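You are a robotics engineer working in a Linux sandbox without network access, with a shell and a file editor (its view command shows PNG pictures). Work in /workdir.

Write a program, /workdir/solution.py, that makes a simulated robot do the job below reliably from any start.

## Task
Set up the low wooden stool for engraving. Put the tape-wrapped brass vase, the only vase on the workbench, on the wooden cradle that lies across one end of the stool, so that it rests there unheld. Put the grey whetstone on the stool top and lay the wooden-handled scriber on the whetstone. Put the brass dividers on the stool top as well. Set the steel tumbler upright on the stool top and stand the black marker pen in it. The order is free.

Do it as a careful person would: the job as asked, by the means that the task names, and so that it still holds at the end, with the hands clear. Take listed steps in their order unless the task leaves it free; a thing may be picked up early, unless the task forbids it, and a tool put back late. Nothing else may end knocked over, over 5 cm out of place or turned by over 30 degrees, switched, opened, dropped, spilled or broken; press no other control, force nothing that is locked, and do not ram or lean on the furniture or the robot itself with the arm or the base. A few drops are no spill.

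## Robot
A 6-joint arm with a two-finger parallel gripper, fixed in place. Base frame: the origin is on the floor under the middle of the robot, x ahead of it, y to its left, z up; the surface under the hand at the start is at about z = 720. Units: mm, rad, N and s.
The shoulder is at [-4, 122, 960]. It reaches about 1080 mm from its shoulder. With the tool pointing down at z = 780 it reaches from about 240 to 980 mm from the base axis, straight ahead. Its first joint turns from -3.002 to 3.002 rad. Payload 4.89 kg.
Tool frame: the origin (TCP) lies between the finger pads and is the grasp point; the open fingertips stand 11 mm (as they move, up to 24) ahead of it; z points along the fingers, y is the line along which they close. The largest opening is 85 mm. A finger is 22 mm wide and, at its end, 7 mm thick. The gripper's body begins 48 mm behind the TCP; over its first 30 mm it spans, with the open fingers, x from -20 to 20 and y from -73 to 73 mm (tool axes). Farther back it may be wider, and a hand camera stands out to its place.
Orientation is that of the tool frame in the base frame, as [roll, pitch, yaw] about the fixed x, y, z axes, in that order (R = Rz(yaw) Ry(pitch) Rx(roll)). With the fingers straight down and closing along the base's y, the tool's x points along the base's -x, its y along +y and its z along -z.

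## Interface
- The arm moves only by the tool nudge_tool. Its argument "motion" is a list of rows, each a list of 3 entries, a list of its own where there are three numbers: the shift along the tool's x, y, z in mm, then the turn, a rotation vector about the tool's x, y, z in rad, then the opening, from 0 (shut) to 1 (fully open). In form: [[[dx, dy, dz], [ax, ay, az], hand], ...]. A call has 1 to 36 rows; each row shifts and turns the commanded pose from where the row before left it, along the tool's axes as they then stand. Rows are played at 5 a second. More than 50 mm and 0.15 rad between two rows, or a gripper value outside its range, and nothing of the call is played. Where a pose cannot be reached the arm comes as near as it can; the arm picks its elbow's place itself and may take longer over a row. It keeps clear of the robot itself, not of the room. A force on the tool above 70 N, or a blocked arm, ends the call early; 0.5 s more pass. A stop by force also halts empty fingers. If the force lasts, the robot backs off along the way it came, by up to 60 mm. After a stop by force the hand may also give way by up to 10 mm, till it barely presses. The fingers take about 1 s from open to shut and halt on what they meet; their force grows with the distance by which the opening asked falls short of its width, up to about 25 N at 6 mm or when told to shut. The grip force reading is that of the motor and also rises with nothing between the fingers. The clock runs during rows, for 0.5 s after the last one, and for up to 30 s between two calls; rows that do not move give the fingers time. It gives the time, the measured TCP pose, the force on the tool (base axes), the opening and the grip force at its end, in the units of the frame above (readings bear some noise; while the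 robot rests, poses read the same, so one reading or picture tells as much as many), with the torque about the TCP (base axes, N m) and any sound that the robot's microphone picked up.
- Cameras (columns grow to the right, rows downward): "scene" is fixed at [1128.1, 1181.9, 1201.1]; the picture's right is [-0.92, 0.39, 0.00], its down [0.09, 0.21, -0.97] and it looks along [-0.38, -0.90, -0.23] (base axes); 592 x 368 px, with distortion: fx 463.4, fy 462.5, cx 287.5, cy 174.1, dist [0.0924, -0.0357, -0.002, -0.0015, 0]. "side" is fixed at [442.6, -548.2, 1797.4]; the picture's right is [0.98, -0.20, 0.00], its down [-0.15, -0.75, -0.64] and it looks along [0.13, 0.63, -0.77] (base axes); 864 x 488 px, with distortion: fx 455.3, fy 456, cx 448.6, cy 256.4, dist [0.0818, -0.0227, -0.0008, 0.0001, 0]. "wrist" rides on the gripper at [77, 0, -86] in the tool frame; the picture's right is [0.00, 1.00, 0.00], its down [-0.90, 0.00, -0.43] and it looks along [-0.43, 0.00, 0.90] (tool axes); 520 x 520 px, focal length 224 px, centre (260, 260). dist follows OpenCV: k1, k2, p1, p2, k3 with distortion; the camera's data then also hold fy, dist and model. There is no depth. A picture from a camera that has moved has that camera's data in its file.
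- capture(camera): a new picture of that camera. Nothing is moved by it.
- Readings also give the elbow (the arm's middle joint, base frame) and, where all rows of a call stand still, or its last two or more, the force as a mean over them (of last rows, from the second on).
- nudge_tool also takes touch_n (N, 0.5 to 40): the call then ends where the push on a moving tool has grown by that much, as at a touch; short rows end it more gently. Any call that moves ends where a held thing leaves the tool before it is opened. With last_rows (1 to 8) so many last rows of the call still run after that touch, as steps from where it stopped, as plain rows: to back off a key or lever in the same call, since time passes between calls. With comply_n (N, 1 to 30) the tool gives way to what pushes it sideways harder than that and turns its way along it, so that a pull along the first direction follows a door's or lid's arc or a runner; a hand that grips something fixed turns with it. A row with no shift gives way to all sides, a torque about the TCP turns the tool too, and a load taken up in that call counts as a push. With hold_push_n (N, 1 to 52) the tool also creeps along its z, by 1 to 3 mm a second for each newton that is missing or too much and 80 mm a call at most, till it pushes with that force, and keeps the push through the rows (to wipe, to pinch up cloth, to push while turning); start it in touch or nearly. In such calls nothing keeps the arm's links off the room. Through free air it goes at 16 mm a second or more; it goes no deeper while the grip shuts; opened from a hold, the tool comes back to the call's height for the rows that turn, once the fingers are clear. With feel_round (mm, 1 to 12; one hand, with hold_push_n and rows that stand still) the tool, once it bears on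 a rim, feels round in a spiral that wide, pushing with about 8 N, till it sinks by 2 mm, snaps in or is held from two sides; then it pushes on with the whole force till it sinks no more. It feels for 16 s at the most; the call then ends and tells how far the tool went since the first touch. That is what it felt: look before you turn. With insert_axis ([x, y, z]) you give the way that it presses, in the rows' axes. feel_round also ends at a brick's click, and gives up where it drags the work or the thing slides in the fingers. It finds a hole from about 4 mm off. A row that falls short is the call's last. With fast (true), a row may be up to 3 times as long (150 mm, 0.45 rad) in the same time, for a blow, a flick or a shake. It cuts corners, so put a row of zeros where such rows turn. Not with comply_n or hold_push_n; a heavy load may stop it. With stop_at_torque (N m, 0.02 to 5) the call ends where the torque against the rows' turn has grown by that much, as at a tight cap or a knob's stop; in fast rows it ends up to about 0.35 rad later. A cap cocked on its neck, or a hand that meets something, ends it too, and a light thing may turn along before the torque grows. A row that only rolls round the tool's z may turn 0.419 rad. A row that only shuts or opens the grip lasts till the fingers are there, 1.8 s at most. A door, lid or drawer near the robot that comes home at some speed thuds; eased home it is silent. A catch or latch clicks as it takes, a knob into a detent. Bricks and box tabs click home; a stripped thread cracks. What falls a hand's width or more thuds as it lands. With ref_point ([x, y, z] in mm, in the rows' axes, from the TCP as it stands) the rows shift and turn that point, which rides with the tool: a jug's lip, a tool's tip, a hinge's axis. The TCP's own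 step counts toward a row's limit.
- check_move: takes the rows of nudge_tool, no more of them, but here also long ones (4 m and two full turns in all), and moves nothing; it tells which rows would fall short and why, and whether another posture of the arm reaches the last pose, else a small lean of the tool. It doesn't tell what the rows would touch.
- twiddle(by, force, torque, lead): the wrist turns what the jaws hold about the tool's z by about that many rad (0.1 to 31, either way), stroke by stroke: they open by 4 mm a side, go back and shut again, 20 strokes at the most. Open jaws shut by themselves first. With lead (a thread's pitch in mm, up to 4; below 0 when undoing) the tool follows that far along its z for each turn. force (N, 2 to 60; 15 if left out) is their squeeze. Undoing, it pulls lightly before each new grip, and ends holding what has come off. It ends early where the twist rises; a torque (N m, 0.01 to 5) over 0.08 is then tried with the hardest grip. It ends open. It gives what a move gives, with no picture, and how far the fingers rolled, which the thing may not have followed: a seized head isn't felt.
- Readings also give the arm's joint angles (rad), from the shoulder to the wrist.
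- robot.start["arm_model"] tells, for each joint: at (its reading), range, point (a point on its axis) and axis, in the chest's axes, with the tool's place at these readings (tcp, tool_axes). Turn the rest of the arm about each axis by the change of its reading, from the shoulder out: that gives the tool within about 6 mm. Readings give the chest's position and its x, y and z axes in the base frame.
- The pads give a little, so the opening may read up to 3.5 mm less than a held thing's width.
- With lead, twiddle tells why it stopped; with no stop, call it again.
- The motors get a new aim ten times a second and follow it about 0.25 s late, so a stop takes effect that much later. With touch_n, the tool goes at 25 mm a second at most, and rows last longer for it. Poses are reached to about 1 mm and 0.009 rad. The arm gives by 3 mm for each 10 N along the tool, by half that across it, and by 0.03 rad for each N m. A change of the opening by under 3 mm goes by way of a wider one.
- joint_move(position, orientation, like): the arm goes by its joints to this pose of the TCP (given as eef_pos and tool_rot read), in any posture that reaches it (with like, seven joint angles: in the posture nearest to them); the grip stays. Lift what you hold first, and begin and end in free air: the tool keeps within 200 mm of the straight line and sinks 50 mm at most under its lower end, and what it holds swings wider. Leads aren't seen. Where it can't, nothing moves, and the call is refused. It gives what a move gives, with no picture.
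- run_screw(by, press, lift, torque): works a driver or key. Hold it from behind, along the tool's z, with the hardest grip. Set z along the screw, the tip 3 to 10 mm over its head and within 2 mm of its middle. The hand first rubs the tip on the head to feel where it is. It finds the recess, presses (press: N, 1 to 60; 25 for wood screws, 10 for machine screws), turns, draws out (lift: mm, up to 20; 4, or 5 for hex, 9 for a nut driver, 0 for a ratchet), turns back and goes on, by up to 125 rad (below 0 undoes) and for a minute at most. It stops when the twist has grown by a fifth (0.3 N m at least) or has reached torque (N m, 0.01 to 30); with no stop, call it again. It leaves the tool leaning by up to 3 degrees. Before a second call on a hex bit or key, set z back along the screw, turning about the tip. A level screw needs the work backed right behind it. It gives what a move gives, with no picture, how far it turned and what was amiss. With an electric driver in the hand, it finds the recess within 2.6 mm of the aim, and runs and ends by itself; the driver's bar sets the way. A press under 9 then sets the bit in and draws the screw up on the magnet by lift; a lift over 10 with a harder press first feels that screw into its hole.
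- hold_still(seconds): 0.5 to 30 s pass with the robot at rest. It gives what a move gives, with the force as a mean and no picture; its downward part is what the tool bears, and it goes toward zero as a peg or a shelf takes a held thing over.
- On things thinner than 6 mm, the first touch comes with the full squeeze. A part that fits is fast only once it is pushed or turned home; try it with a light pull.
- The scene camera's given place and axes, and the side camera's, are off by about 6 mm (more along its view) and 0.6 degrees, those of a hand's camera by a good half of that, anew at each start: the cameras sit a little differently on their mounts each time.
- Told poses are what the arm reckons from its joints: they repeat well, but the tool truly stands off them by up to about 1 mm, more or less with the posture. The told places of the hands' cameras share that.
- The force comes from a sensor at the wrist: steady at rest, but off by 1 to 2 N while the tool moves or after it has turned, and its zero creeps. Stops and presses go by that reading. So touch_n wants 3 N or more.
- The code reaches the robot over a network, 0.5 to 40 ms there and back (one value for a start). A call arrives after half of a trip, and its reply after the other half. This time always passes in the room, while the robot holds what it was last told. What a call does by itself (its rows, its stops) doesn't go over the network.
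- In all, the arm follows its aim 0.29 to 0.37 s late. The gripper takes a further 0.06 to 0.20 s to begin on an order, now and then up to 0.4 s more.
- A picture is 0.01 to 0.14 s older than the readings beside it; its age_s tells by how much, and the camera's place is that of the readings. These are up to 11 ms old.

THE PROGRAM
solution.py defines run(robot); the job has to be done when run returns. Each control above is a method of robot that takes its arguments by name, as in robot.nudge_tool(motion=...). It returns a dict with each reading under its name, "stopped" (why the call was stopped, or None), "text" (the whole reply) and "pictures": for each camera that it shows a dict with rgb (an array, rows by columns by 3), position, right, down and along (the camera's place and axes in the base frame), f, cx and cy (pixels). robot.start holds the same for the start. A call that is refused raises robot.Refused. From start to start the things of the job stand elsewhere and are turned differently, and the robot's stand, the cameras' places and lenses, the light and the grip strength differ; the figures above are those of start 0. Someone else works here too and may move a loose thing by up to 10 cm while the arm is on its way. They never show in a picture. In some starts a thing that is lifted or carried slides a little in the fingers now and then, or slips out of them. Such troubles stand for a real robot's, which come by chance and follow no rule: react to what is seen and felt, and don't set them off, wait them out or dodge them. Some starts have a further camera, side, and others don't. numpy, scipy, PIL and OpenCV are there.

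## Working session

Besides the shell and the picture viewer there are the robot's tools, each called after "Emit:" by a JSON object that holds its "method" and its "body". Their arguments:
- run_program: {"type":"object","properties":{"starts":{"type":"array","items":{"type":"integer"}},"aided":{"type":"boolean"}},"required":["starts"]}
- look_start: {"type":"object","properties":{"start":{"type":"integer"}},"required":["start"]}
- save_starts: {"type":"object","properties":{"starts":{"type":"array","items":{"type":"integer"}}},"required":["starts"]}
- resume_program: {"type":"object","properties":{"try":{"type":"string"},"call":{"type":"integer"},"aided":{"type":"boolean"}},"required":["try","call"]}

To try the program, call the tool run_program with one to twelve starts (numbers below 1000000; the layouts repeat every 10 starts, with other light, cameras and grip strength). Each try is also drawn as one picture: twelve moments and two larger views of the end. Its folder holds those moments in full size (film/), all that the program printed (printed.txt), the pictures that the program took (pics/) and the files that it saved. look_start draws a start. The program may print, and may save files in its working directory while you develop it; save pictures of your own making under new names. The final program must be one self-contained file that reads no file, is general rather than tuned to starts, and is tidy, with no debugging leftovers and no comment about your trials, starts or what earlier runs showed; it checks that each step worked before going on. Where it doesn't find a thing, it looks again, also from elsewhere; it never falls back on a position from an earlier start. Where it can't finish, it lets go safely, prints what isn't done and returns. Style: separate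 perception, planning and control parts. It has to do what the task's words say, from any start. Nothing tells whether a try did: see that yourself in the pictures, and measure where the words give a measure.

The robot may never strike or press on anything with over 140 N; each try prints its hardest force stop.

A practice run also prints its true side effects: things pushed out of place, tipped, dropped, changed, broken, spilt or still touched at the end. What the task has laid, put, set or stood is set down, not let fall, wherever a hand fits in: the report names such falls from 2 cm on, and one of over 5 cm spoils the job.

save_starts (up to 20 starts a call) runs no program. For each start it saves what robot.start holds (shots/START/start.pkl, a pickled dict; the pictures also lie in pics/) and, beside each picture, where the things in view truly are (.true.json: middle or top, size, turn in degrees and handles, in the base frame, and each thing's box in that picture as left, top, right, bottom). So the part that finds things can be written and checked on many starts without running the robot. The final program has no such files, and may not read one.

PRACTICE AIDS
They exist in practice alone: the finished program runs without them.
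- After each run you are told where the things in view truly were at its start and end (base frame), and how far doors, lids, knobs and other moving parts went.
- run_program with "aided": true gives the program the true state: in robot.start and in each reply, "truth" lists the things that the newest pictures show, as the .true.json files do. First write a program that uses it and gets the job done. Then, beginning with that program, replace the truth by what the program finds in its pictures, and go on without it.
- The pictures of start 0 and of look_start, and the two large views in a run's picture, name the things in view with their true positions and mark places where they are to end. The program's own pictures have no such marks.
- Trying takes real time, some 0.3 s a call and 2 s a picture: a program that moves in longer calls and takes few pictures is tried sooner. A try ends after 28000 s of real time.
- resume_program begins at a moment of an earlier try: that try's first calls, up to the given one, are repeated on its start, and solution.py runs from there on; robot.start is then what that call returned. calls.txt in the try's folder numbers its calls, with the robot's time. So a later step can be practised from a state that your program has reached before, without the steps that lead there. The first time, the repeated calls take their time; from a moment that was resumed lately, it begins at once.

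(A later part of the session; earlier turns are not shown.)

```bash
cd /workdir && cat src/a_model.py src/b_view.py src/b_look.py
```

```text
"""Set up the engraver's stool: vase on the cradle; whetstone, scriber, dividers, tumbler and pen on the top.

Parts: shapes and frames, perception, planning, control, and the job itself.
Units are mm, rad, N and s. Poses are 4 x 4 matrices in the robot's base frame.
"""
import contextlib
import itertools
from dataclasses import dataclass, field, replace

import cv2
import numpy as np
from scipy.optimize import least_squares
from scipy.spatial.transform import Rotation, Slerp

# ======================================================================================
# Frames and shapes
# ======================================================================================

UP = np.array([0.0, 0.0, 1.0])


def unit(v):
    return v / np.maximum(np.linalg.norm(v, axis=-1, keepdims=True), 1e-9)


def wrap(angle):
    return (angle + np.pi) % (2 * np.pi) - np.pi


def shift(x=0.0, y=0.0, z=0.0):
    pose = np.eye(4)
    pose[:3, 3] = x, y, z
    return pose


def turn(axis, angle):
    """Rotation about 'x', 'y' or 'z'; an array of angles gives a stack of poses."""
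    i, j = {"x": (1, 2), "y": (2, 0), "z": (0, 1)}[axis]
    pose = np.tile(np.eye(4), np.shape(angle) + (1, 1))
    pose[..., i, i] = pose[..., j, j] = np.cos(angle)
    pose[..., j, i] = np.sin(angle)
    pose[..., i, j] = -np.sin(angle)
    return pose


def twist(vector):
    """Pose from a shift and a rotation vector."""
    pose = shift(*vector[:3])
    pose[:3, :3] = Rotation.from_rotvec(vector[3:]).as_matrix()
    return pose


def inverse(pose):
    return np.linalg.inv(pose)


def apply(pose, points):
    """Points (n, 3) carried by one pose, or by each of a stack of poses."""
    return points @ np.swapaxes(pose[..., :3, :3], -1, -2) + pose[..., None, :3, 3]


def heading(pose):
    return np.arctan2(pose[..., 1, 0], pose[..., 0, 0])


def roll_pitch_yaw(pose):
    yaw = heading(pose)
    rest = turn("z", -yaw) @ pose
    return [float(np.arctan2(-rest[1, 2], rest[1, 1])), float(np.arctan2(-rest[2, 0], rest[0, 0])), float(yaw)]


def distance(a, b):
    return float(np.linalg.norm(a[:3, 3] - b[:3, 3]))


class Box:
    def __init__(self, x, y, z):
        self.low, self.high = np.array([x, y, z], float).T

    def distance(self, points):
        excess = np.maximum(self.low - points, points - self.high)
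        return np.linalg.norm(np.maximum(excess, 0), axis=-1) + np.minimum(excess.max(-1), 0)

    def corners(self):
        return np.array(list(itertools.product(*zip(self.low, self.high))))

    def hull(self):
        counts = np.ceil((self.high - self.low) / 30).astype(int) + 1
        return np.array(list(itertools.product(*map(np.linspace, self.low, self.high, counts))))


class Lathe:
    """A body of revolution about z, from (height, radius) pairs; a hollow one is only its wall."""

    def __init__(self, profile, hollow=False):
        self.height, self.radii = np.array(profile, float).T
        self.hollow = hollow

    def radius(self, height):
        return np.interp(height, self.height, self.radii)

    def distance(self, points):
        r, h = np.hypot(points[..., 0], points[..., 1]), points[..., 2]
        outline = [(self.height[0], 0.0), *zip(self.height, self.radii)]
        if not self.hollow:
            outline.append((self.height[-1], 0.0))
        nearest = np.full(r.shape, np.inf)
        for (h0, r0), (h1, r1) in zip(outline, outline[1:]):
            t = np.clip(((h - h0) * (h1 - h0) + (r - r0) * (r1 - r0)) / ((h1 - h0) ** 2 + (r1 - r0) ** 2), 0, 1)
            nearest = np.minimum(nearest, np.hypot(h - h0 - t * (h1 - h0), r - r0 - t * (r1 - r0)))
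        inside = (h > self.height[0]) & (h < self.height[-1]) & (r < self.radius(h)) & (not self.hollow)
        return np.where(inside, -nearest, nearest)

    def rings(self, heights, count):
        angle = np.arange(count) * 2 * np.pi / count
        r = self.radius(heights)[:, None]
        return np.stack(np.broadcast_arrays(r * np.cos(angle), r * np.sin(angle), heights[:, None]), -1)

    def hull(self):
        return self.rings(np.linspace(self.height[0], self.height[-1], 7), 10).reshape(-1, 3)


BENCH_HEIGHT = 720.0
STOOL_HEIGHT = 255.0
STOOL_HALF = (225.0, 116.5)
RAIL_HEIGHT = 38.0

VASE = Lathe([(0, 55.5), (7, 53), (15, 48), (28, 30), (42, 22), (55, 16), (70, 13.5), (100, 13.5), (112, 20.5), (130, 36.5),
              (145, 48), (160, 55), (175, 60), (190, 59), (205, 56), (228, 45.5), (238, 34), (250, 25), (260, 17), (273, 18.5)])
TUMBLER = Lathe([(0, 31.5), (122, 41.2)])
TUMBLER_WALL = Lathe([(0, 29.5), (122, 39.2)], hollow=True)
TUMBLER_FLOOR = 7.0
PEN_HALF, PEN_RADIUS = 53.5, 7.5

# Stool: origin amid its top, x towards the cradle. Cradle: origin amid the gap, level with the rails' tops.
# Vase and tumbler: origin amid the foot. The rest: origin in the middle, x along it, to its point or cap.
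SHAPES = {
    "stool": Box((-225, 225), (-116.5, 116.5), (-STOOL_HEIGHT, 0)),
    "cradle": Box((-62, 62), (-138, 138), (-RAIL_HEIGHT, 0)),
    "vase": VASE,
    "tumbler": TUMBLER,
    "whetstone": Box((-49, 49), (-26, 26), (-12.5, 12.5)),
    "scriber": Box((-64, 64), (-6.5, 6.5), (-6, 6)),
    "dividers": Box((-108, 108), (-13, 13), (-4, 4)),
    "pen": Box((-PEN_HALF, PEN_HALF), (-PEN_RADIUS, PEN_RADIUS), (-PEN_RADIUS, PEN_RADIUS)),
}
STOOL_PARTS = [Box((-225, 225), (-116.5, 116.5), (-27, 0)), Box((-194, 194), (-100, 100), (-74, -27)),  # top, aprons, legs
               Box((-194, -148), (-100, 100), (-STOOL_HEIGHT, -74)), Box((148, 194), (-100, 100), (-STOOL_HEIGHT, -74))]
REST_HEIGHT = {"vase": 0.0, "tumbler": 0.0, "whetstone": 12.5, "scriber": 6.0, "dividers": 4.0, "pen": PEN_RADIUS}


def middle(name, pose):
    return pose[:3, 3] + pose[:3, 2] * {"vase": 136.0, "tumbler": 61.0}.get(name, 0.0)


def displacement(name, first, second):
    """How far a thing's outline moves from one pose to the other, on average."""
    hull = SHAPES[name].hull()
    return float(np.linalg.norm(apply(first, hull) - apply(second, hull), axis=1).mean())


@dataclass
class World:
    """What is known of the bench."""
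    bench: float = BENCH_HEIGHT
    poses: dict = field(default_factory=dict)
    clutter: list = field(default_factory=list)  # as (shape, pose) pairs
    spots: list = field(default_factory=list)    # places where the bench is bare, as things were found standing there

    def solids(self, names):
        """Those of these things that have been found, as (shape, pose) pairs."""
        return [(shape, pose) for name, pose in self.poses.items() if name in names
                for shape in (STOOL_PARTS if name == "stool" else [SHAPES[name]])]


class Setback(Exception):
    """A step did not work out; it may be tried again."""


class NoWay(Setback):
    """No clear way was found, so nothing has moved."""


class Slip(Setback):
    """The held thing has left the fingers."""


# ======================================================================================
# Perception
# ======================================================================================

def camera_pose(picture):
    """The camera's pose as told: x to the right, y down, z along its view."""
    left, _, right = np.linalg.svd(np.transpose([picture[axis] for axis in ("right", "down", "along")]))
    pose = shift(*picture["position"])
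    pose[:3, :3] = left @ right
    return pose


def colour_tones(rgb):
    """Lightness, warmth (red over blue) and greenness, all as logarithms."""
    red, green, blue = np.moveaxis(np.log(rgb.astype(np.float32) + 10), -1, 0)
    return np.stack([(red + green + blue) / 3, red - blue, green - (red + blue) / 2], -1)


class Calibration:
    """How the hand camera truly sits on its mount, and the tones in which it shows white; both learned from its pictures."""
    SPREAD = np.array([4, 4, 4, 0.006, 0.006, 0.006])  # of the mount's error
    ENOUGH = 30

    def __init__(self):
        self.mount, self.white = np.eye(4), np.zeros(3)
        self.cameras, self.features, self.bright, self.pairs, self.rays = [], [], [], [], []
        self.solved = 0

    def add(self, picture):
        """Take in a picture: its bright tones, and the features that it shares with the earlier ones."""
        if len(self.cameras) >= self.ENOUGH:
            return
        rgb = picture["rgb"][:int(0.55 * len(picture["rgb"]))]
        tones = colour_tones(rgb[::4, ::4]).reshape(-1, 3)
        self.bright.append(tones[(tones[:, 0] >= np.percentile(tones[:, 0], 60)) & (rgb[::4, ::4].max(-1).ravel() < 245)])
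        spots, codes = cv2.SIFT_create(1200, contrastThreshold=0.02).detectAndCompute(cv2.cvtColor(rgb, cv2.COLOR_RGB2GRAY), None)
        if len(spots) < 2:
            return
        pixels = np.array([spot.pt for spot in spots]) + 0.25 - (picture["cx"], picture["cy"])
        rays = unit(np.c_[pixels, np.full(len(pixels), picture["f"])])
        for number, (earlier_rays, earlier_codes) in enumerate(self.features):
            for best, second in cv2.BFMatcher().knnMatch(codes, earlier_codes, k=2):
                if best.distance < 0.7 * second.distance:
                    self.pairs.append((len(self.features), number))
                    self.rays.append((rays[best.queryIdx], earlier_rays[best.trainIdx]))
        self.cameras.append(camera_pose(picture))
        self.features.append((rays, codes))

    def solve(self):
        """Find the mount under which the rays to shared features meet."""
        if self.solved == len(self.bright):
            return
        self.solved, self.white = len(self.bright), np.median(np.concatenate(self.bright), 0)
        if len(self.pairs) < 50:
            return
        told, pairs, rays = np.array(self.cameras), np.array(self.pairs).T, np.swapaxes(self.rays, 0, 1)

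        def misses(error):
            cameras = (told @ twist(error * self.SPREAD))[pairs]
            first, second = np.einsum("knij,knj->kni", cameras[..., :3, :3], rays)
            base = cameras[1, :, :3, 3] - cameras[0, :, :3, 3]
            lever = np.hypot(*np.linalg.norm(np.cross(base, [first, second]), axis=-1))
            return 250 * (base * np.cross(first, second)).sum(-1) / (lever + 5)

        error, likely = np.zeros(6), np.abs(misses(np.zeros(6))) < 10
        for scale in (3.0, 1.0, 0.5):
            error = least_squares(lambda x: np.r_[misses(x)[likely], 0.5 * x], error, loss="cauchy", f_scale=scale, ftol=1e-5).x
        self.mount = twist(error * self.SPREAD)


def edge_field(tones):
    """Edges as a vector at twice their normal's angle, of length near 1 on any clear edge."""
    smooth = cv2.GaussianBlur(tones * np.float32((1, 1.2, 2)), (0, 0), 0.8)
    dx, dy = (cv2.Sobel(smooth, cv2.CV_32F, *order, scale=1 / 8) for order in ((1, 0), (0, 1)))
    doubled = np.stack([(dx * dx - dy * dy).sum(-1), 2 * (dx * dy).sum(-1)], -1)
    strength = np.sqrt(np.linalg.norm(doubled, axis=-1))
    return doubled / ((strength + 1e-6) * (cv2.dilate(strength, np.ones((3, 3))) + 0.03))[..., None]


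class View:
    """A picture of the hand camera, made ready for matching. `in_sight` lists point sets that ride with the hand."""

    def __init__(self, picture, calibration, in_sight):
        self.told, self.calibration = camera_pose(picture), calibration
        self.focus, self.centre = picture["f"], np.array([picture["cx"], picture["cy"]]) - 0.5
        self.tones = colour_tones(picture["rgb"])
        self.size = self.tones.shape[:2]
        self.hand = np.zeros(self.size, np.float32)
        for points in in_sight:
            self.paint(self.hand, points, 1)
        self.hand = cv2.dilate(self.hand, np.ones((9, 9)))
        self.tones -= np.float32((np.percentile(self.tones[..., 0][self.hand == 0], 85), *calibration.white[1:]))
        edges = edge_field(self.tones)
        self.edges = {False: edges, True: 1.8 * cv2.GaussianBlur(edges, (0, 0), 1.8)}
        self.likenesses = {}

    @property
    def pose(self):
        return self.told @ self.calibration.mount

    def pixels(self, local):
        """Where points in the camera's frame appear."""
        return (local[..., :2] * (self.focus / np.maximum(local[..., 2:], 1)) + self.centre).astype(np.float32)

    def paint(self, layer, points, value):
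        local = apply(inverse(self.pose), points)
        if (local[:, 2] > 15).sum() > 2:
            cv2.fillConvexPoly(layer, cv2.convexHull(self.pixels(local[local[:, 2] > 15]).round().astype(np.int32)), value)

    def horizon(self, solids):
        """For each pixel, how far the camera can see before the hand or one of the solids is in the way."""
        layer = np.full(self.size, 1e4, np.float32)
        hulls = [apply(pose, shape.hull()) for shape, pose in solids]
        for reach, k in sorted(((np.linalg.norm(hull.mean(0) - self.pose[:3, 3]), k) for k, hull in enumerate(hulls)), reverse=True):
            self.paint(layer, hulls[k], reach)
        return layer * (1 - self.hand)

    def likeness(self, material):
        """How well each pixel's colour suits the material, from 0 to 1."""
        if material not in self.likenesses:
            low, high = np.float32(MATERIALS[material]).T
            excess = np.maximum(0, np.maximum(low - self.tones, self.tones - high)) / np.float32(TONE_SLACK)
            self.likenesses[material] = np.exp(-0.5 * (excess ** 2).sum(-1))
        return self.likenesses[material]


def sample(layer, pixels):
    """The layer's values at pixels (n, 2); zero outside the picture."""
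    padded = np.zeros((len(pixels) // 512 + 1, 512, 2), np.float32)
    padded.reshape(-1, 2)[:len(pixels)] = pixels
    return cv2.remap(layer, padded, None, cv2.INTER_LINEAR).reshape(-1, *layer.shape[2:])[:len(pixels)]


# Ranges of lightness, warmth and greenness, counted from the picture's white; and how far a colour may stray from them.
MATERIALS = {
    "brass": ((-1.5, 0.3), (0.33, 1.4), (0.075, 0.3)),
    "gilt": ((-0.8, 0.4), (0.1, 0.6), (0.045, 0.16)),
    "black": ((-3.5, -0.9), (-0.15, 0.04), (-0.03, 0.02)),
    "hollow": ((-3.5, -1.2), (-0.02, 0.6), (-0.03, 0.12)),
    "steel": ((-1.5, -0.45), (-0.12, 0.1), (-0.015, 0.02)),
    "bright": ((-0.25, 1.5), (-0.1, 0.15), (-0.03, 0.04)),
    "stone": ((-0.75, -0.35), (0.05, 0.13), (0.015, 0.04)),
    "handle": ((-1.1, -0.35), (0.45, 0.85), (-0.05, 0.02)),
    "pale wood": ((-0.8, -0.15), (0.24, 0.4), (0.0, 0.06)),
    "dark wood": ((-0.9, -0.45), (0.35, 0.52), (-0.03, 0.01)),
}
TONE_SLACK = (0.12, 0.04, 0.015)


def eyes_of(cameras):
    """Where the cameras are in a thing's frame, from the poses that carry that frame into theirs."""
    return -np.einsum("nji,nj->ni", cameras[:, :3, :3], cameras[:, :3, 3])


class Patch:
    """A flat part of a thing, seen from where its z points; or a rod along x, which shows any eye this profile.

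    `depth` is how far inside and outside the outline its colour is compared.
    """

    def __init__(self, corners, material, depth, pose=np.eye(4), rod=False):
        self.material, self.depth, self.pose, self.rod = material, depth, np.float32(pose), rod
        closed = np.c_[[*corners, corners[0]], np.zeros(len(corners) + 1)]
        way = np.r_[0, np.cumsum(np.linalg.norm(np.diff(closed, axis=0), axis=1))]
        marks = np.arange(0.5, way[-1], max(4.0, way[-1] / 90))
        self.points = np.float32([np.interp(marks, way, column) for column in closed.T]).T
        self.tangents = np.float32(np.diff(closed, axis=0))[np.searchsorted(way, marks) - 1]
        self.length = len(marks)

    def outline(self, cameras, stride):
        """Pose numbers, and the points and outward normals of the outline in the camera's frame."""
        frames = cameras @ self.pose
        if self.rod:
            eyes = eyes_of(frames)
            frames = frames @ np.float32(turn("x", np.arctan2(-eyes[:, 1], eyes[:, 2])))
        facing = np.flatnonzero(unit(eyes_of(frames))[:, 2] > 0.15)
        points = apply(frames[facing], self.points[::stride])
        normals = np.cross(points, self.tangents[::stride] @ frames[facing, :3, :3].swapaxes(1, 2))
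        return np.repeat(facing, points.shape[1]), points.reshape(-1, 3), normals.reshape(-1, 3)


class Contour:
    """Where the side of a round thing, or a rim, turns away from the eye."""

    def __init__(self, lathe, spacing, material, depth):
        self.lathe, self.material, self.depth = lathe, material, depth
        side, bevel = np.arange(4, lathe.height[-1], spacing), np.radians(np.arange(15, 90, 15))
        heights = np.r_[side, 0 * bevel, 0 * bevel + lathe.height[-1]]
        rise = np.r_[np.arctan2(lathe.radius(side - 4) - lathe.radius(side + 4), 8), -bevel, bevel][:, None, None]
        rings = lathe.rings(heights, 25)
        self.points = np.float32(rings).reshape(-1, 3)
        self.normals = np.float32(np.cos(rise) * unit(rings * (1, 1, 0)) + np.sin(rise) * UP).reshape(-1, 3)
        self.length = 2 * len(heights)

    def outline(self, cameras, stride):
        points, normals, eyes = self.points[::stride], self.normals[::stride], eyes_of(cameras)
        slant = np.abs(eyes @ normals.T - (points * normals).sum(-1))
        numbers, chosen = np.nonzero(slant < 0.125 * np.linalg.norm(eyes - points.mean(0), axis=1)[:, None])
        if len(self.lathe.height) > 2:
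            onward = points[chosen] + np.float32([30, 60, 95, 135, 175])[:, None, None] * unit(eyes[numbers] - points[chosen])
            radius = np.interp(onward[..., 2], self.lathe.height, self.lathe.radii, left=0, right=0)
            visible = (np.hypot(onward[..., 0], onward[..., 1]) > radius - 3).all(0)
            numbers, chosen = numbers[visible], chosen[visible]
        turned = np.einsum("nij,knj->kni", cameras[numbers, :3, :3], np.array([points[chosen], normals[chosen]]))
        return numbers, turned[0] + cameras[numbers, :3, 3], turned[1]


def strip(*stations):
    """Corners of a shape that is symmetric about x, from (x, half width) pairs."""
    return [(x, -half) for x, half in stations] + [(x, half) for x, half in stations[::-1]]


def disc(radius, x=0.0):
    return [(x + radius * np.cos(angle), radius * np.sin(angle)) for angle in np.arange(36) * np.pi / 18]


@dataclass
class Look:
    """How a thing looks in one way of resting."""
    rest: np.ndarray  # its pose over the spot
    parts: list       # the most telling one first
    weights: tuple    # what each part counts for
    rings: tuple      # a height, and radii round the spot that lie on the first part and mostly off it
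    step: float       # of the search over a surface
    turns: tuple      # the headings that the search tries
    balance: float = 0.0  # how much it counts against a sighting that only one side of the outline matches


def headings(count, period=2 * np.pi):
    return np.arange(count) * period / count


def stone_look(roll, width, height):
    face = Patch(strip((-49, width / 2), (49, width / 2)), "stone", 7, turn("x", -roll) @ shift(z=height / 2))
    return Look(shift(z=height / 2) @ turn("x", roll), [face], (1,), (height, width / 3, 62), 7, headings(16, np.pi))


STOOL_TOP = Patch(strip((-225, 116.5), (225, 116.5)), "pale wood", 22)
RAILS = [Patch(strip((x - 14, 132), (x + 14, 132)), "dark wood", 9) for x in (-45, 45)]
VASE_PARTS = [Contour(VASE, 7, "brass", 8), Patch(disc(14), "hollow", 5, shift(z=273))]
TUMBLER_SIDE = Contour(TUMBLER, 6, "steel", 7)
TUMBLER_MOUTH = Patch(disc(41), "hollow", 7, shift(z=122))
TUMBLER_FOOT = Patch(disc(31), "steel", 7, turn("y", np.pi))
SCRIBER_PARTS = [Patch(strip((-62, 6.3), (-30, 6.3), (5, 4.8)), "handle", 4, rod=True),
                 Patch(strip((15, 2), (50, 2)), "steel", 2, rod=True), Patch(strip((51, 2), (64, 1)), "bright", 2, rod=True)]
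DIVIDERS_PARTS = [Patch(strip((-48, 9.5), (71, 4.5)), "brass", 3, shift(z=2)),
                  Patch(strip((-87, 10), (-48, 9.5)), "steel", 4, shift(z=2)), Patch(disc(12, -99), "steel", 4, shift(z=3))]
PEN_PARTS = [Patch(strip((-53, 6.3), (6, 6.8)), "black", 4, rod=True), Patch(strip((6, 7), (17, 7)), "gilt", 4, rod=True),
             Patch(strip((17, 7.3), (54, 7)), "black", 4, rod=True)]
LOOKS = {
    "stool": [Look(shift(z=STOOL_HEIGHT), [STOOL_TOP], (1,), (STOOL_HEIGHT, 60, 280), 20, headings(30, np.pi))],
    "cradle": [Look(shift(z=RAIL_HEIGHT), RAILS, (1, 1), (RAIL_HEIGHT, 48, 160), 8, headings(30, np.pi))],
    "vase": [Look(np.eye(4), VASE_PARTS, (4, 1), (190, 35, 100), 8, headings(1)),
             Look(shift(-170, 0, 55) @ turn("y", np.pi / 2 - 0.024), VASE_PARTS, (4, 1), (59, 30, 100), 12, headings(30))],
    "tumbler": [Look(np.eye(4), [TUMBLER_MOUTH, TUMBLER_SIDE], (1, 1), (122, 30, 55), 6, headings(1)),
                Look(shift(-61, 0, 31.4) @ turn("y", np.pi / 2 - 0.079), [TUMBLER_SIDE, TUMBLER_MOUTH], (6, 1), (36, 24, 90), 9, headings(24), 0.5),
                Look(shift(z=122) @ turn("y", np.pi), [TUMBLER_SIDE, TUMBLER_FOOT], (2, 1), (70, 24, 75), 6, headings(1), 0.5)],
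    "whetstone": [stone_look(0, 52, 25), stone_look(np.pi / 2, 25, 52)],
    "scriber": [Look(shift(25, 0, 6), SCRIBER_PARTS, (2, 1, 1), (6, 3, 25), 4, headings(48))],
    "dividers": [Look(shift(z=4), DIVIDERS_PARTS, (2, 1, 1), (6, 5, 25), 4, headings(60))],
    "pen": [Look(shift(8, 0, PEN_RADIUS), PEN_PARTS, (3, 2, 2), (PEN_RADIUS, 3, 25), 4, headings(36))],
}
```

```bash
cd /workdir && cat src/b_find.py src/d_control.py
```

```text
CONVINCING = {"stool": 0.35, "cradle": 0.33, "vase": 0.27, "tumbler": 0.3, "whetstone": 0.42, "scriber": 0.42,
              "dividers": 0.28, "pen": 0.36}  # scores from which a sighting is believed


@dataclass
class Sighting:
    score: float = 0.0
    pose: np.ndarray = None


class Finder:
    """Looks for one thing in some views, by how well its outline meets edges and encloses its colours."""

    def __init__(self, world, name, views):
        self.world, self.name, self.views = world, name, views
        self.horizons = {}

    def horizon(self, view, level):
        """How far the view sees towards things that rest at that level."""
        raised = level > self.world.bench + STOOL_HEIGHT / 2
        if (id(view), raised) not in self.horizons:
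            names = {"vase", "tumbler", *(() if raised else ("stool", "cradle"))} - {self.name}
            self.horizons[id(view), raised] = view.horizon(self.world.solids(names))
        return self.horizons[id(view), raised]

    def in_sight(self, view, points, level):
        """Pixels of camera-frame points, and what each is worth: nothing if hidden, and less from afar."""
        pixels, reach = view.pixels(points), np.linalg.norm(points, axis=-1)
        return pixels, ((sample(self.horizon(view, level), pixels) > reach) & (points[:, 2] > 25)) * np.minimum(1, (300 / reach) ** 2)

    def promise(self, look, spots):
        """How much of the thing's main colour shows close round each spot, and not farther out."""
        height, *radii = look.rings
        rings = np.array([(*corner, height) for radius in radii for corner in disc(radius)[::7][:5]])
        points = np.float32(spots[:, None] + rings).reshape(-1, 3)
        total, seen = np.zeros((2, len(points)))
        for view in self.views:
            pixels, worth = self.in_sight(view, apply(np.float32(inverse(view.pose)), points), spots[0, 2])
            total += worth * sample(view.likeness(look.parts[0].material), pixels)
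            seen += worth
        inner, outer = (total.reshape(-1, 2, 5).sum(-1) / (seen.reshape(-1, 2, 5).sum(-1) + 0.5)).T
        return inner * (1 - 0.8 * outer)

    def match(self, look, stands, rough=False):
        """Scores, up to about 1, of the thing at these stands: (x, y, z, heading). A part counts as far as a view shows it."""
        poses, stride = stand_poses(look, stands), 3 if rough else 1
        total, seen, shown = np.zeros((3, len(look.parts), len(stands)))
        for view in self.views:
            cameras = np.float32(inverse(view.pose) @ poses)
            ahead = np.flatnonzero(np.abs(cameras[:, :2, 3]).max(1) < 1.2 * cameras[:, 2, 3] + look.rings[0] + 100)
            for k, part in enumerate(look.parts):
                numbers, points, normals = part.outline(cameras[ahead], stride)
                pixels, worth = self.in_sight(view, points, stands[0, 2])
                across = unit(normals[:, :2])
                edges = sample(view.edges[rough], pixels)
                edge = edges[:, 0] * (across[:, 0] ** 2 - across[:, 1] ** 2) + edges[:, 1] * 2 * across[:, 0] * across[:, 1]
                outward, likeness = across * (part.depth * view.focus / np.maximum(points[:, 2:], 25)), view.likeness(part.material)
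                colour = sample(likeness, pixels - outward) - sample(likeness, pixels + outward)
                fit, owners = worth * (edge + colour) / 2, ahead[numbers]
                merit, weight, visible, count = (np.bincount(owners, values, len(stands)) for values in (fit, worth, worth > 0, None))
                if look.balance:
                    surplus = fit - worth * (merit / (weight + 1e-6))[owners]
                    merit = merit - look.balance * np.hypot(*(np.bincount(owners, surplus * side, len(stands)) for side in across.T))
                total[k] += merit
                seen[k] += weight
                shown[k] = np.maximum(shown[k], visible / (0.9 * count + 0.1))
        doubt = np.array([0.1 * part.length / stride for part in look.parts])
        return np.average(np.minimum(1, shown) * total / (seen + doubt[:, None]), 0, look.weights)

    def climb(self, look, stands, scales, rough):
        """The stands moved uphill in steps of these sizes, with their scores."""
        lever = np.abs(look.parts[0].points).max() + 15
        moves = np.array([(x, y, 0, by / lever) for x, y, by in itertools.product((0, -1, 1), repeat=3) if len(look.turns) > 1 or not by])
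        for scale in scales:
            options = stands[:, None] + scale * moves
            scores = self.match(look, options.reshape(-1, 4), rough).reshape(options.shape[:2])
            stands = options[np.arange(len(options)), scores.argmax(1)]
        return stands, scores.max(1)

    def scan(self, look, spots):
        """The best sighting of one look on spots of one level."""
        promise = self.promise(look, spots) if len(spots) else np.zeros(0)
        spots = spots[[k for k in np.argsort(-promise)[:min(1500, 50000 // len(look.turns))] if promise[k] > 0.1]]
        if not len(spots):
            return Sighting()
        stands = np.c_[np.repeat(spots, len(look.turns), 0), np.tile(look.turns, len(spots))]
        stands = distinct(stands, self.match(look, stands, rough=True), 20, 2.5 * look.step)
        stands, scores = self.climb(look, stands, look.step * np.array([0.5, 0.5, 0.25]), rough=True)
        stands, scores = self.climb(look, distinct(stands, scores, 8, 4), (2, 1.5, 1), rough=False)
        if len(look.turns) > 1:
            stands = variants(look, stands[scores.argmax()])
            stands, scores = self.climb(look, distinct(stands, self.match(look, stands), 4, 4), (2, 1.5, 1), rough=False)
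        lifts = stands[scores.argmax()] + np.outer((0, 2.5, 5), (0, 0, 1, 0))
        stands, scores = self.climb(look, lifts, (1.5, 1, 1, 0.6, 0.4), rough=False)
        return Sighting(scores.max(), stand_poses(look, stands[scores.argmax()]))

    def spots(self, look, centre, radius):
        """A grid of places round the centre: on the topmost surface that is there, and on the bench under the stool."""
        line = look.step * np.arange(-(radius // look.step), radius // look.step + 1)
        spots = np.array([(x, y, 0.0) for x in line for y in line if np.hypot(x, y) <= radius]) + (*centre[:2], 0)
        spots[:, 2] = ground(self.world, self.name, spots + 2000 * UP)
        beneath = spots[spots[:, 2] > self.world.bench + STOOL_HEIGHT / 2] * (1, 1, 0) + self.world.bench * UP
        return spots if self.name == "cradle" else np.r_[spots, beneath]

    def find(self, centre, radius, ruled_out=()):
        """The best sighting within that radius of a place, however the thing rests and on whatever surface."""
        sightings = [Sighting()]
        for look in LOOKS[self.name]:
            spots = self.spots(look, centre, radius)
            for place in ruled_out:
                spots = spots[np.hypot(*(spots - place)[:, :2].T) > 70]
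            sightings += [self.scan(look, spots[spots[:, 2] == level]) for level in np.unique(spots[:, 2])]
        return max(sightings, key=lambda sighting: sighting.score)

    def track(self):
        """The thing's pose if it shows where it is believed to be, or clearly shows shifted along its surface; else None."""
        believed = self.world.poses[self.name]
        look = max(LOOKS[self.name], key=lambda look: look.rest[2, :3] @ believed[2, :3])
        spot = (believed @ inverse(look.rest))[:3, 3]
        level = ground(self.world, self.name, spot[None])[0]
        near, far = (self.scan(look, spots[spots[:, 2] == level]) for spots in (self.spots(look, spot, r) for r in (12, 140)))
        if far.score > max(CONVINCING[self.name], near.score + 0.08):
            return far.pose
        return near.pose if near.score > 0.85 * CONVINCING[self.name] else None


def aligned(name, pose, direction):
    """Of the poses in which a thing looks the same, the one whose x is nearest to that direction."""
    if name in ("stool", "cradle", "whetstone") and pose[:3, 0] @ direction < 0:
        return shift(*pose[:3, 3]) @ turn("z", np.pi) @ shift(*-pose[:3, 3]) @ pose
    return pose


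def stand_poses(look, stands):
    poses = turn("z", stands[..., 3])
    poses[..., :3, 3] = stands[..., :3]
    return poses @ look.rest


def variants(look, stand):
    """The stand slid along the thing's length, either way round: such poses look much alike."""
    slides = np.array([turn("z", flip) @ shift(by) for flip in (0, np.pi) for by in range(-40, 41, 2)])
    frames = stand_poses(look, stand) @ inverse(look.rest) @ slides
    return np.c_[frames[:, :3, 3], heading(frames)]


def distinct(stands, scores, count, apart):
    """The best stands that differ from all better ones by their place or their heading."""
    stands, chosen = stands[np.argsort(-scores)[:200 * count]], []
    while len(stands) and len(chosen) < count:
        chosen.append(stands[0])
        stands = stands[(np.hypot(*(stands - stands[0])[:, :2].T) > apart) | (np.abs(wrap(stands[:, 3] - stands[0, 3])) > 0.6)]
    return np.array(chosen)


def ground(world, name, spots):
    """The height of the surface on which that thing would come to rest from each spot."""
    levels = np.full(len(spots), world.bench)
    for support in {"stool": (), "cradle": ("stool",), "scriber": ("stool", "cradle", "whetstone")}.get(name, ("stool", "cradle")):
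        if support in world.poses:
            pose, shape = world.poses[support], SHAPES[support]
            local = apply(inverse(pose), spots * (1, 1, 0) + pose[2, 3] * UP)
            covered = (np.abs(local) <= np.maximum(shape.high, 1)).all(1) & (spots[:, 2] > pose[2, 3] - STOOL_HEIGHT / 2)
            levels[covered] = np.maximum(levels[covered], apply(pose, shape.corners())[:, 2].max())
    return levels


def other_brassware(world, views, cell=12.0):
    """Boxes, as (shape, pose), round whatever else stands on the bench and looks like brass from all sides."""
    line, heights = np.arange(-1200, 1200, cell), world.bench + np.arange(24, 200, cell)
    grid = np.float32(np.stack(np.meshgrid(line, line, heights, indexing="ij"), -1))
    points, solids = grid.reshape(-1, 3), [(SHAPES[name], pose) for name, pose in world.poses.items()]
    left, votes = np.arange(len(points)), np.zeros(len(points))
    for view in views:
        local = apply(np.float32(inverse(view.pose)), points[left])
        pixels = view.pixels(local)
        seen = (sample(view.horizon(solids), pixels) > np.linalg.norm(local, axis=-1)) & (local[:, 2] > 25)
        brass = cv2.morphologyEx(np.float32(view.likeness("brass") > 0.6), cv2.MORPH_CLOSE, np.ones((13, 13)))
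        votes[left] += seen
        left = left[~seen | (sample(brass, pixels) > 0)]
    left = left[votes[left] >= 3]
    for shape, pose in solids:
        left = left[shape.distance(apply(inverse(pose), points[left])) > 25]
    filled = np.isin(np.arange(len(points)), left).reshape(grid.shape[:3])
    count, labels = cv2.connectedComponents(np.uint8(filled.any(-1)))
    boxes = []
    for lump in (grid[filled & (labels == label)[..., None]] for label in range(1, count)):
        if len(lump) >= 40:
            centre, size, angle = cv2.minAreaRect(lump[:, :2].copy())
            x, y = np.array(size) / 2 + cell
            boxes.append((Box((-x, x), (-y, y), (world.bench, lump[:, 2].max() + cell)), shift(*centre) @ turn("z", np.radians(angle))))
    return boxes


# ======================================================================================
# Control
# ======================================================================================

class Arm:
    """Plays planned ways on the robot and keeps its latest readings."""
    MAX_ROWS = 36

    def __init__(self, robot):
        self.robot, self.state = robot, robot.start
        self.order = min(FULL_OPENING, self.state["width"])
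        self.aim = self.tool  # the commanded pose, from which rows count; a push can hold the tool off it
        self.hold = None

    @property
    def tool(self):
        pose = shift(*self.state["eef_pos"])
        pose[:3, :3] = Rotation.from_euler("xyz", self.state["tool_rot"]).as_matrix()
        return pose

    @property
    def width(self):
        return self.state["width"]

    @property
    def joints(self):
        return np.delete(self.state["joint angles"], 2)

    @property
    def flipped(self):
        return bool(self.joints[4] < 0)

    def space(self, world):
        return Space(world, self.flipped, self.width if self.hold else self.order, self.hold)

    def picture(self):
        """A picture of the hand camera, and the corners of whatever rides in its sight."""
        parts = hand_outline(self.width) + ([apply(self.hold.pose, SHAPES[self.hold.name].hull())] if self.hold else [])
        return self.robot.capture(camera="wrist")["pictures"]["wrist"], [apply(self.tool, part) for part in parts]

    def play(self, poses, **options):
        """One call through these poses; returns why it was stopped, if it was."""
        steps = inverse(np.array([self.aim, *poses[:-1]])) @ np.array(poses)
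        turns = Rotation.from_matrix(steps[:, :3, :3]).as_rotvec()
        rows = [[step[:3, 3].tolist(), by.tolist(), self.order / FULL_OPENING] for step, by in zip(steps, turns)]
        try:
            self.state = self.robot.nudge_tool(motion=rows, **options)
        except self.robot.Refused as refusal:
            raise Setback(f"a move was refused: {refusal}") from refusal
        if not np.allclose(steps, np.eye(4)):
            self.aim = self.tool
        self.check_hold()
        return self.state["stopped"]

    def check_hold(self):
        if self.hold and (self.width < 1.5 or "left the tool" in (self.state["stopped"] or "")):
            self.hold = None
            raise Slip("it slipped out of the fingers")

    def note_settling(self):
        """Bring the hold up to date with the opening; True if the thing has settled since it was last asked."""
        before, self.hold = self.hold, self.hold.settled(self.width)
        return self.hold is not before

    def paced(self, leg, pace):
        """The leg as calls of rows that speed up and slow down gently; pace is 1 for the top speed."""
        rotations = Rotation.from_matrix(leg[:, :3, :3])
        effort = np.max([np.linalg.norm(np.diff(leg[:, :3, 3], axis=0), axis=1) / 46,
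                         (rotations[:-1].inv() * rotations[1:]).magnitude() / 0.135,
                         np.abs(wrap(np.diff(solve_joints(leg, self.flipped)[0], axis=0))).max(1) / 0.18], 0)
        way = np.r_[0, np.cumsum(effort / pace + 1e-6)]
        bounds = np.linspace(0, way[-1], 2 + int(way[-1] / (self.MAX_ROWS - 4)))
        for begin, end in zip(bounds, bounds[1:]):
            count = int(np.ceil(end - begin)) + 2
            speed = np.minimum(1, np.minimum(np.arange(1, count + 1), np.arange(count, 0, -1)) / 3)
            marks = np.minimum(begin + (end - begin) * np.cumsum(speed) / speed.sum(), way[-1])
            poses = np.tile(np.eye(4), (count, 1, 1))
            poses[:, :3, :3] = Slerp(way, rotations)(marks).as_matrix()
            poses[:, :3, 3] = np.transpose([np.interp(marks, way, leg[:, k, 3]) for k in range(3)])
            yield list(poses)

    def go(self, world, ends):
        """Go to the first of these (tool pose, flipped) ends to which there is a clear way; returns its index."""
        index, way = first_journey(self.space(world), self.aim, ends)
        for by_joints, legs in itertools.groupby(way, key=lambda leg: isinstance(leg, Crossing)):
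            if by_joints:
                self.cross(next(legs))
            else:
                self.glide(legs, 0.6 if self.hold else 1.0)
        return index

    def cross(self, crossing):
        goal = arm_frames(crossing.joints)[-1]
        try:
            self.state = self.robot.joint_move(position=goal[:3, 3].tolist(), orientation=roll_pitch_yaw(goal),
                                               like=np.insert(crossing.joints, 2, 0).tolist())
        except self.robot.Refused as refusal:
            raise Setback(f"a move was refused: {refusal}") from refusal
        self.aim = self.tool
        self.check_hold()
        if self.state["stopped"] or np.abs(self.joints - crossing.joints).max() > 0.15:
            raise Setback("the wrist did not reach its other posture")

    def glide(self, legs, pace):
        calls = [[]]
        for poses in itertools.chain.from_iterable(self.paced(leg, pace) for leg in legs):
            if len(calls[-1]) + len(poses) > self.MAX_ROWS:
                calls.append([])
            calls[-1] += poses
        for poses in filter(None, calls):
            stopped = self.play(poses)
            if stopped:
                raise Setback(f"a move was stopped: {stopped}")
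            if distance(self.tool, poses[-1]) > 8:
                raise Setback("a move fell short")

    def slide(self, goal, pace=0.5):
        self.glide([straight(self.aim, goal)], pace)

    def feel(self, goal, force, step, expected=0.0):
        """Creep straight towards the goal; True if something stops the tool.

        A touch counts at once within the expected distance from the goal; farther off it has to come twice.
        """
        for _ in range(4):
            before = self.tool
            count = int(np.clip(np.ceil(distance(self.aim, goal) / step), 1, self.MAX_ROWS))
            if not self.play(straight(self.aim, goal, count + 1)[1:], touch_n=force):
                return False
            if distance(self.tool, goal) < expected or distance(self.tool, before) < 3:
                break
        return True

    def grip(self, opening):
        self.order = float(opening)
        self.play([self.aim] * 3)
        return self.width

    def let_go(self, opening):
        self.hold = None
        self.grip(opening)
```

```bash
cd /workdir && cat src/c_plan.py
```

```text
# ======================================================================================
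# Planning
# ======================================================================================

SHOULDER = np.array([60.0, 0.0, 960.0])
UPPER_ARM, FOREARM, WRIST_SIDE, WRIST_AHEAD, WRIST_TO_TCP = 425.0, 392.0, 134.0, 100.0, 242.0
JOINT_LOW = np.array([-2.8, -1.3, 0.3, -1.05, 0.2, -2.95])  # the swing's limits hold for its size
JOINT_HIGH = np.array([2.8, 1.8, 2.72, 4.6, 2.88, 2.95])
FLANGE = turn("x", -np.pi / 2) @ turn("z", np.pi)
FINGERS_DOWN = turn("y", np.pi)
FULL_OPENING = 85.0
OWN_MARGIN = 28.0  # the arm keeps this far from itself and its stand
STAND = [(Box((-130, 157), (-220, 128), (0, 797)), np.eye(4)),
         (Lathe([(797, 76), (900, 62), (1030, 62)]), shift(*SHOULDER[:2])),
         (Lathe([(797, 30), (2000, 30)]), shift(-95, -172))]


def arm_frames(joints):
    """Poses of shoulder, elbow, the two wrist joints and the tool, for joint angles (..., 6)."""
    pan, lift, bend, pitch, swing, roll = np.moveaxis(joints, -1, 0)
    shoulder = shift(*SHOULDER) @ turn("z", pan) @ turn("y", lift)
    elbow = shoulder @ shift(z=UPPER_ARM) @ turn("y", bend)
    wrist = elbow @ shift(z=FOREARM) @ turn("y", -pitch)
    knuckle = wrist @ shift(WRIST_AHEAD, WRIST_SIDE) @ turn("x", -swing)
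    return shoulder, elbow, wrist, knuckle, knuckle @ FLANGE @ turn("z", roll) @ shift(z=WRIST_TO_TCP)


def solve_joints(tools, flipped):
    """Joint angles for tool poses, elbow up, and whether each is in reach.

    The unflipped wrist suits a hand that points down; the flipped one holds a level hand low over the bench.
    """
    centre = tools[..., :3, 3] - WRIST_TO_TCP * tools[..., :3, 2] - SHOULDER
    span = np.maximum(np.hypot(centre[..., 0], centre[..., 1]), WRIST_SIDE)
    pan = wrap(np.arctan2(centre[..., 1], centre[..., 0]) - np.arcsin(WRIST_SIDE / span))
    local = turn("z", -pan) @ tools
    swing = np.arccos(np.clip(local[..., 1, 2], -1, 1))
    slope = np.arctan2(-local[..., 0, 2], -local[..., 2, 2]) + np.pi * flipped
    side = -1 if flipped else 1
    out = np.sqrt(span ** 2 - WRIST_SIDE ** 2) - WRIST_AHEAD * np.cos(slope)
    rise = centre[..., 2] + WRIST_AHEAD * np.sin(slope)
    bend = np.arccos(np.clip((out ** 2 + rise ** 2 - UPPER_ARM ** 2 - FOREARM ** 2) / (2 * UPPER_ARM * FOREARM), -1, 1))
    lift = np.arctan2(out, rise) - np.arctan2(FOREARM * np.sin(bend), UPPER_ARM + FOREARM * np.cos(bend))
    pitch = wrap(lift + bend - slope - 1.8) + 1.8
    roll = heading(inverse(turn("y", slope) @ turn("x", -side * swing) @ FLANGE) @ local)
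    joints = np.stack([pan, lift, bend, pitch, swing, roll], -1)
    reached = (span > WRIST_SIDE + 25) & ((joints > JOINT_LOW) & (joints < JOINT_HIGH)).all(-1)
    return joints * (1, 1, 1, 1, side, 1), reached


def balls(start, end, radius, count):
    """A link as a row of spheres (x, y, z, radius)."""
    return np.c_[np.linspace(start, end, count), np.full(count, radius)]


def fingertip_reach(opening):
    """How far the fingertips stand ahead of the TCP."""
    return np.sqrt(57.15 ** 2 - (opening / 2 - 6) ** 2) - 33.15


def finger_balls(opening):
    tip, side = fingertip_reach(opening), opening / 2
    parts = []
    for x, y in itertools.product((-1, 1), repeat=2):
        parts += [balls((7 * x, (side + 4) * y, tip - 4), (7 * x, (side + 7) * y, tip - 38), 4.5, 5),
                  balls((8 * x, (side + 23) * y, tip - 49), (8 * x, (57 + 0.1 * side) * y, tip - 96), 9, 4)]
    return np.vstack(parts)


def hand_outline(opening):
    """Corners, in the tool frame, of the parts of the hand that its camera sees."""
    tip, side = fingertip_reach(opening), opening / 2
    palm = Box((-22, 22), (-75, 75), (-110, -60)).corners()
    finger = Box((-11, 11), (side, side + 9), (tip - 45, tip)).corners()
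    links = np.r_[Box((-18, 18), (side + 1, side + 26), (tip - 60, tip - 40)).corners(), Box((-18, 18), (15, 75), (-90, -64)).corners()]
    return [palm] + [part * (1, mirror, 1) for part in (finger, links) for mirror in (1, -1)]


UPPER_ARM_BALLS = np.vstack([balls((0, 138, 0), (0, 138, UPPER_ARM), 56, 8), balls((0, 0, UPPER_ARM), (0, 70, UPPER_ARM), 60, 2)])
FOREARM_BALLS = balls((0, 7, 60), (0, 7, FOREARM), 44, 8)
WRIST_BALLS = np.vstack([balls((0, -20, 0), (0, 100, 0), 44, 4), balls((-20, WRIST_SIDE, 0), (70, WRIST_SIDE, 0), 44, 3)])
HAND_BALLS = np.vstack([balls((0, 0, -262), (0, 0, -135), 43, 5), balls((0, -22, -68), (0, 22, -68), 20, 3),
                        balls((0, -24, -95), (0, 24, -95), 22, 3), balls((26, 0, -114), (-26, 0, -114), 14, 2),
                        balls((55, 0, -116), (66, 0, -110), 8, 2), balls((83, -7, -101), (83, 7, -101), 18, 2),
                        *(balls((-47, y, -114), (-47, y, -95), 11, 2) for y in (-8, 8))])


def carried(frames, spheres):
    """Spheres placed by a stack of frames: (poses, spheres, 4)."""
    centres = apply(frames, spheres[:, :3])
    return np.concatenate([centres, np.broadcast_to(spheres[:, 3:], centres.shape[:-1] + (1,))], -1)


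def gap_to(solids, spheres, floor=-np.inf):
    """Least distance, for each pose, from its spheres to the solids and to a level floor."""
    gap = (spheres[..., 2] - spheres[..., 3]).min(-1) - floor
    for shape, pose in solids:
        gap = np.minimum(gap, (shape.distance(apply(inverse(pose), spheres[..., :3])) - spheres[..., 3]).min(-1))
    return gap


def gap_between(first, second):
    apart = np.linalg.norm(first[:, :, None, :3] - second[:, None, :, :3], axis=-1)
    return (apart - first[:, :, None, 3] - second[:, None, :, 3]).min((1, 2))


@dataclass
class Hold:
    """A thing in the hand: its pose in the tool frame, and whether it has to stay upright."""
    name: str
    pose: np.ndarray
    upright: bool = False
    seated: bool = False

    def settled(self, width):
        """The hold as the opening shows it. A vase that has sunk onto the fingers hangs with its foot swung towards the palm."""
        caged = self.name == "vase" and self.pose[2, 3] < -15
        if caged and width > 33.5 and not self.seated:
            return replace(self, pose=shift(z=-11) @ self.pose, seated=True)
        return self

    def sag(self, width):
        """How far the thing can have sunk: until it is as wide as the fingers now stand apart."""
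        if self.name not in SAG:
            return 0.0
        depths = np.arange(SAG[self.name])
        fits = 2 * SHAPES[self.name].radius(inverse(self.pose)[2, 3] + depths) < width + 4.5
        return float(np.cumprod(fits).sum())


SAG = {"vase": 30.0, "tumbler": 50.0}  # how far a standing thing may sink in the fingers until it is seated


def hold_of(name, pose, tool):
    return Hold(name, inverse(tool) @ pose, upright=name in SAG and pose[2, 2] > 0.9)


@dataclass
class Space:
    """The room that the robot has, with a given wrist posture, opening and load."""
    world: World
    flipped: bool
    opening: float
    hold: Hold = None
    touching: tuple = None  # what fingers and load may meet; if given, they may meet the bench too

    def __post_init__(self):
        self.fingers = finger_balls(self.opening)
        if self.hold:
            hull = SHAPES[self.hold.name].hull()
            if self.hold.name in SAG:
                hull = np.r_[hull, hull[hull[:, 2] == 0] - SAG[self.hold.name] * UP]
            self.fingers = np.vstack([self.fingers, np.c_[apply(self.hold.pose, hull), np.zeros(len(hull))]])

    def solids(self, without=()):
        return self.world.solids(set(SHAPES) - {*without, self.hold and self.hold.name}) + self.world.clutter

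    def room(self, tools):
        """Clearance at each tool pose; far below zero where the pose is out of reach."""
        joints, reached = solve_joints(tools, self.flipped)
        room = np.full(len(tools), -1000.0)
        if reached.any():
            room[reached] = self.room_at(joints[reached])
        return room

    def room_at(self, joints):
        shoulder, elbow, wrist, _, tool = arm_frames(joints)
        upper, fore = carried(shoulder, UPPER_ARM_BALLS), carried(elbow, FOREARM_BALLS)
        wrist, hand, fingers = carried(wrist, WRIST_BALLS), carried(tool, HAND_BALLS), carried(tool, self.fingers)
        outer = np.concatenate([wrist, hand, fingers], 1)
        own = np.min([gap_to(STAND, outer), gap_to(STAND[2:], upper), gap_between(outer, upper[:, :8]),
                      gap_between(outer[:, len(WRIST_BALLS) + 3:], fore) + 12], 0)
        body = gap_to(self.solids(), np.concatenate([upper, fore, wrist, hand], 1), self.world.bench)
        if self.touching is None:
            tips = gap_to(self.solids(), fingers, self.world.bench)
        else:
            tips = gap_to(self.solids(self.touching), fingers) + 4
        return np.min([4 * (own - OWN_MARGIN), body, tips], 0)


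def straight(start, end, count=None):
    """Tool poses on the straight way from one pose to another."""
    rotations = Rotation.from_matrix([start[:3, :3], end[:3, :3]])
    count = count or 2 + int(max(distance(start, end) / 12, (rotations[0].inv() * rotations[1]).magnitude() / 0.04))
    poses = np.tile(np.eye(4), (count, 1, 1))
    poses[:, :3, :3] = Slerp([0, 1], rotations)(np.linspace(0, 1, count)).as_matrix()
    poses[:, :3, 3] = np.linspace(start[:3, 3], end[:3, 3], count)
    return poses


def sweep(space, start, end):
    """Tool poses from start to end: all joints move evenly, or, with an upright load, the hand only yaws."""
    first, last = solve_joints(np.array([start, end]), space.flipped)[0]
    count = 3 + int(np.abs(last - first) @ (40, 35, 25, 20, 12, 12))
    poses = arm_frames(np.linspace(first, last, count))[-1]
    if space.hold and space.hold.upright:
        wrists = apply(poses, -WRIST_TO_TCP * UP[None])[:, 0]
        by_joints = np.unwrap(heading(poses @ inverse(start)))[-1]
        yaw = by_joints + wrap(heading(end @ inverse(start)) - by_joints)
        poses = turn("z", np.linspace(0, yaw, count)) @ straight(start, turn("z", -yaw) @ end, count)
        poses[:, :3, 3] = wrists + WRIST_TO_TCP * poses[:, :3, 2]
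    return poses


def passable(space, poses, margin):
    """Whether a leg keeps the margin (or, near its ends, the room that they have) and no joint jumps."""
    joints, reached = solve_joints(poses, space.flipped)
    if not reached.all() or np.abs(np.diff(joints, axis=0)).max() > 0.35:
        return False
    first, last = space.room_at(joints[[0, -1]])
    way = np.r_[0, np.cumsum(np.linalg.norm(np.diff(poses[:, :3, 3], axis=0), axis=1))]
    needed = np.minimum(margin, np.minimum(first + 0.1 * way, last + 0.1 * (way[-1] - way)) - 3)
    return all((space.room_at(joints[::stride]) >= needed[::stride]).all() for stride in (9, 1))


def exits(space, pose, margin):
    """Ways from a pose into the open, as lists of poses: straight up or, from under something, first back and then up."""
    options = [[pose]]
    for back in (0, 90, 180, 270):
        out = shift(*(-back * unit(pose[:3, 2] * (1, 1, 0)))) @ pose
        if back and not passable(space, straight(pose, out), margin):
            break
        for height in (40, 90, 150, 210, 270, 330, 400, 480):
            higher = shift(z=height) @ out
            if not passable(space, straight(out, higher), margin):
                break
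            if space.room(higher[None])[0] >= margin:
                options.append([pose, out, higher])
        if options[-1][-1][2, 3] > min(pose[2, 3] + 140, space.world.bench + STOOL_HEIGHT):
            break
    return options


def route(space, start, goal, detours=100, margin=25.0):
    """Legs (stacks of tool poses) of a short clear way from start to goal, or None."""
    def length(pair):
        return sum(distance(way[0], way[-1]) for way in pair) + 3 * max(way[-1][2, 3] for way in pair)

    def legs(leaving, middle, arriving):
        before, after = ([straight(*ends) for ends in zip(way, way[1:])] for way in (leaving, arriving[::-1]))
        return [leg for leg in (*before, *middle, *after) if not np.allclose(leg[0], leg[-1], atol=1e-3)]

    for direct in (sweep(space, start, goal), straight(start, goal))[:1 + (distance(start, goal) < 150)]:
        if passable(space, direct, margin):
            return [direct]
    pairs = sorted(itertools.product(exits(space, start, margin), exits(space, goal, margin)), key=length)
    for leaving, arriving in pairs[1:]:
        middle = sweep(space, leaving[-1], arriving[-1])
        if passable(space, middle, margin):
            return legs(leaving, [middle], arriving)
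    chance = np.random.default_rng(0)
    for attempt in range(detours):
        leaving, arriving = pairs[chance.integers(len(pairs))]
        between = sweep(space, leaving[-1], arriving[-1])
        via = between[int(len(between) * chance.uniform(0.2, 0.8))].copy()
        via[:3, :3] = turn("z", chance.normal(0, 0.5))[:3, :3] @ via[:3, :3]
        via[:3, 3] += chance.normal((0, 0, 60), 50 + attempt)
        if space.room(via[None])[0] >= margin:
            middle = [sweep(space, leaving[-1], via), sweep(space, via, arriving[-1])]
            if all(passable(space, leg, margin) for leg in middle):
                return legs(leaving, middle, arriving)
    return None


@dataclass
class Crossing:
    """A move by the joints that swings the level hand through the wrist's straight position, into its other posture."""
    joints: np.ndarray


def crossings(flipped):
    """Joint angles (place, step, 6) along such swings, at places all round."""
    pan, lift, bend = np.array(list(itertools.product(np.arange(-1.2, 1.3, 0.2), (-0.1, 0.15, 0.4), (1.0, 1.3, 1.6, 1.9)))).T
    swings = np.linspace(0.4, -0.4, 7) * (-1 if flipped else 1)
    columns = pan[:, None], lift[:, None], bend[:, None], (lift + bend - np.pi / 2)[:, None], swings, 0.0
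    return np.stack(np.broadcast_arrays(*columns), -1)


def journey(space, start, goal, flipped, detours=100):
    """A clear way from start, in the space's wrist posture, to goal in the given one; or None."""
    if flipped == space.flipped:
        return route(space, start, goal, detours)
    beyond = replace(space, flipped=flipped)
    swings = crossings(space.flipped)
    ends = arm_frames(swings[:, [0, -1]])[-1]
    cost = travel(solve_joints(start, space.flipped)[0], swings[:, 0]) + travel(swings[:, -1], solve_joints(goal, flipped)[0])
    cost += 0.02 * ends[:, 0, 2, 3]
    clear = (k for k in np.argsort(cost) if space.room_at(swings[k]).min() > 45)
    for k in itertools.islice(clear, 6):
        before = route(space, start, ends[k, 0], detours // 3)
        after = None if before is None else route(beyond, ends[k, 1], goal, detours // 3)
        if after is not None:
            return [*before, Crossing(swings[k, -1]), *after]
    return None


def travel(joints, others):
    """A cost for the way that the joints have to go."""
    return np.abs(joints - others) @ (6, 4, 4, 3, 3, 3)


def first_journey(space, start, ends):
    """The first of these (tool pose, flipped) ends that can be got to, by its index, and the way there."""
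    for detours, count in ((0, 10), (100, 4)):
        for index, end in enumerate(ends[:count]):
            way = journey(space, start, *end, detours)
            if way is not None:
                return index, way
    raise NoWay("no clear way for the arm")
```

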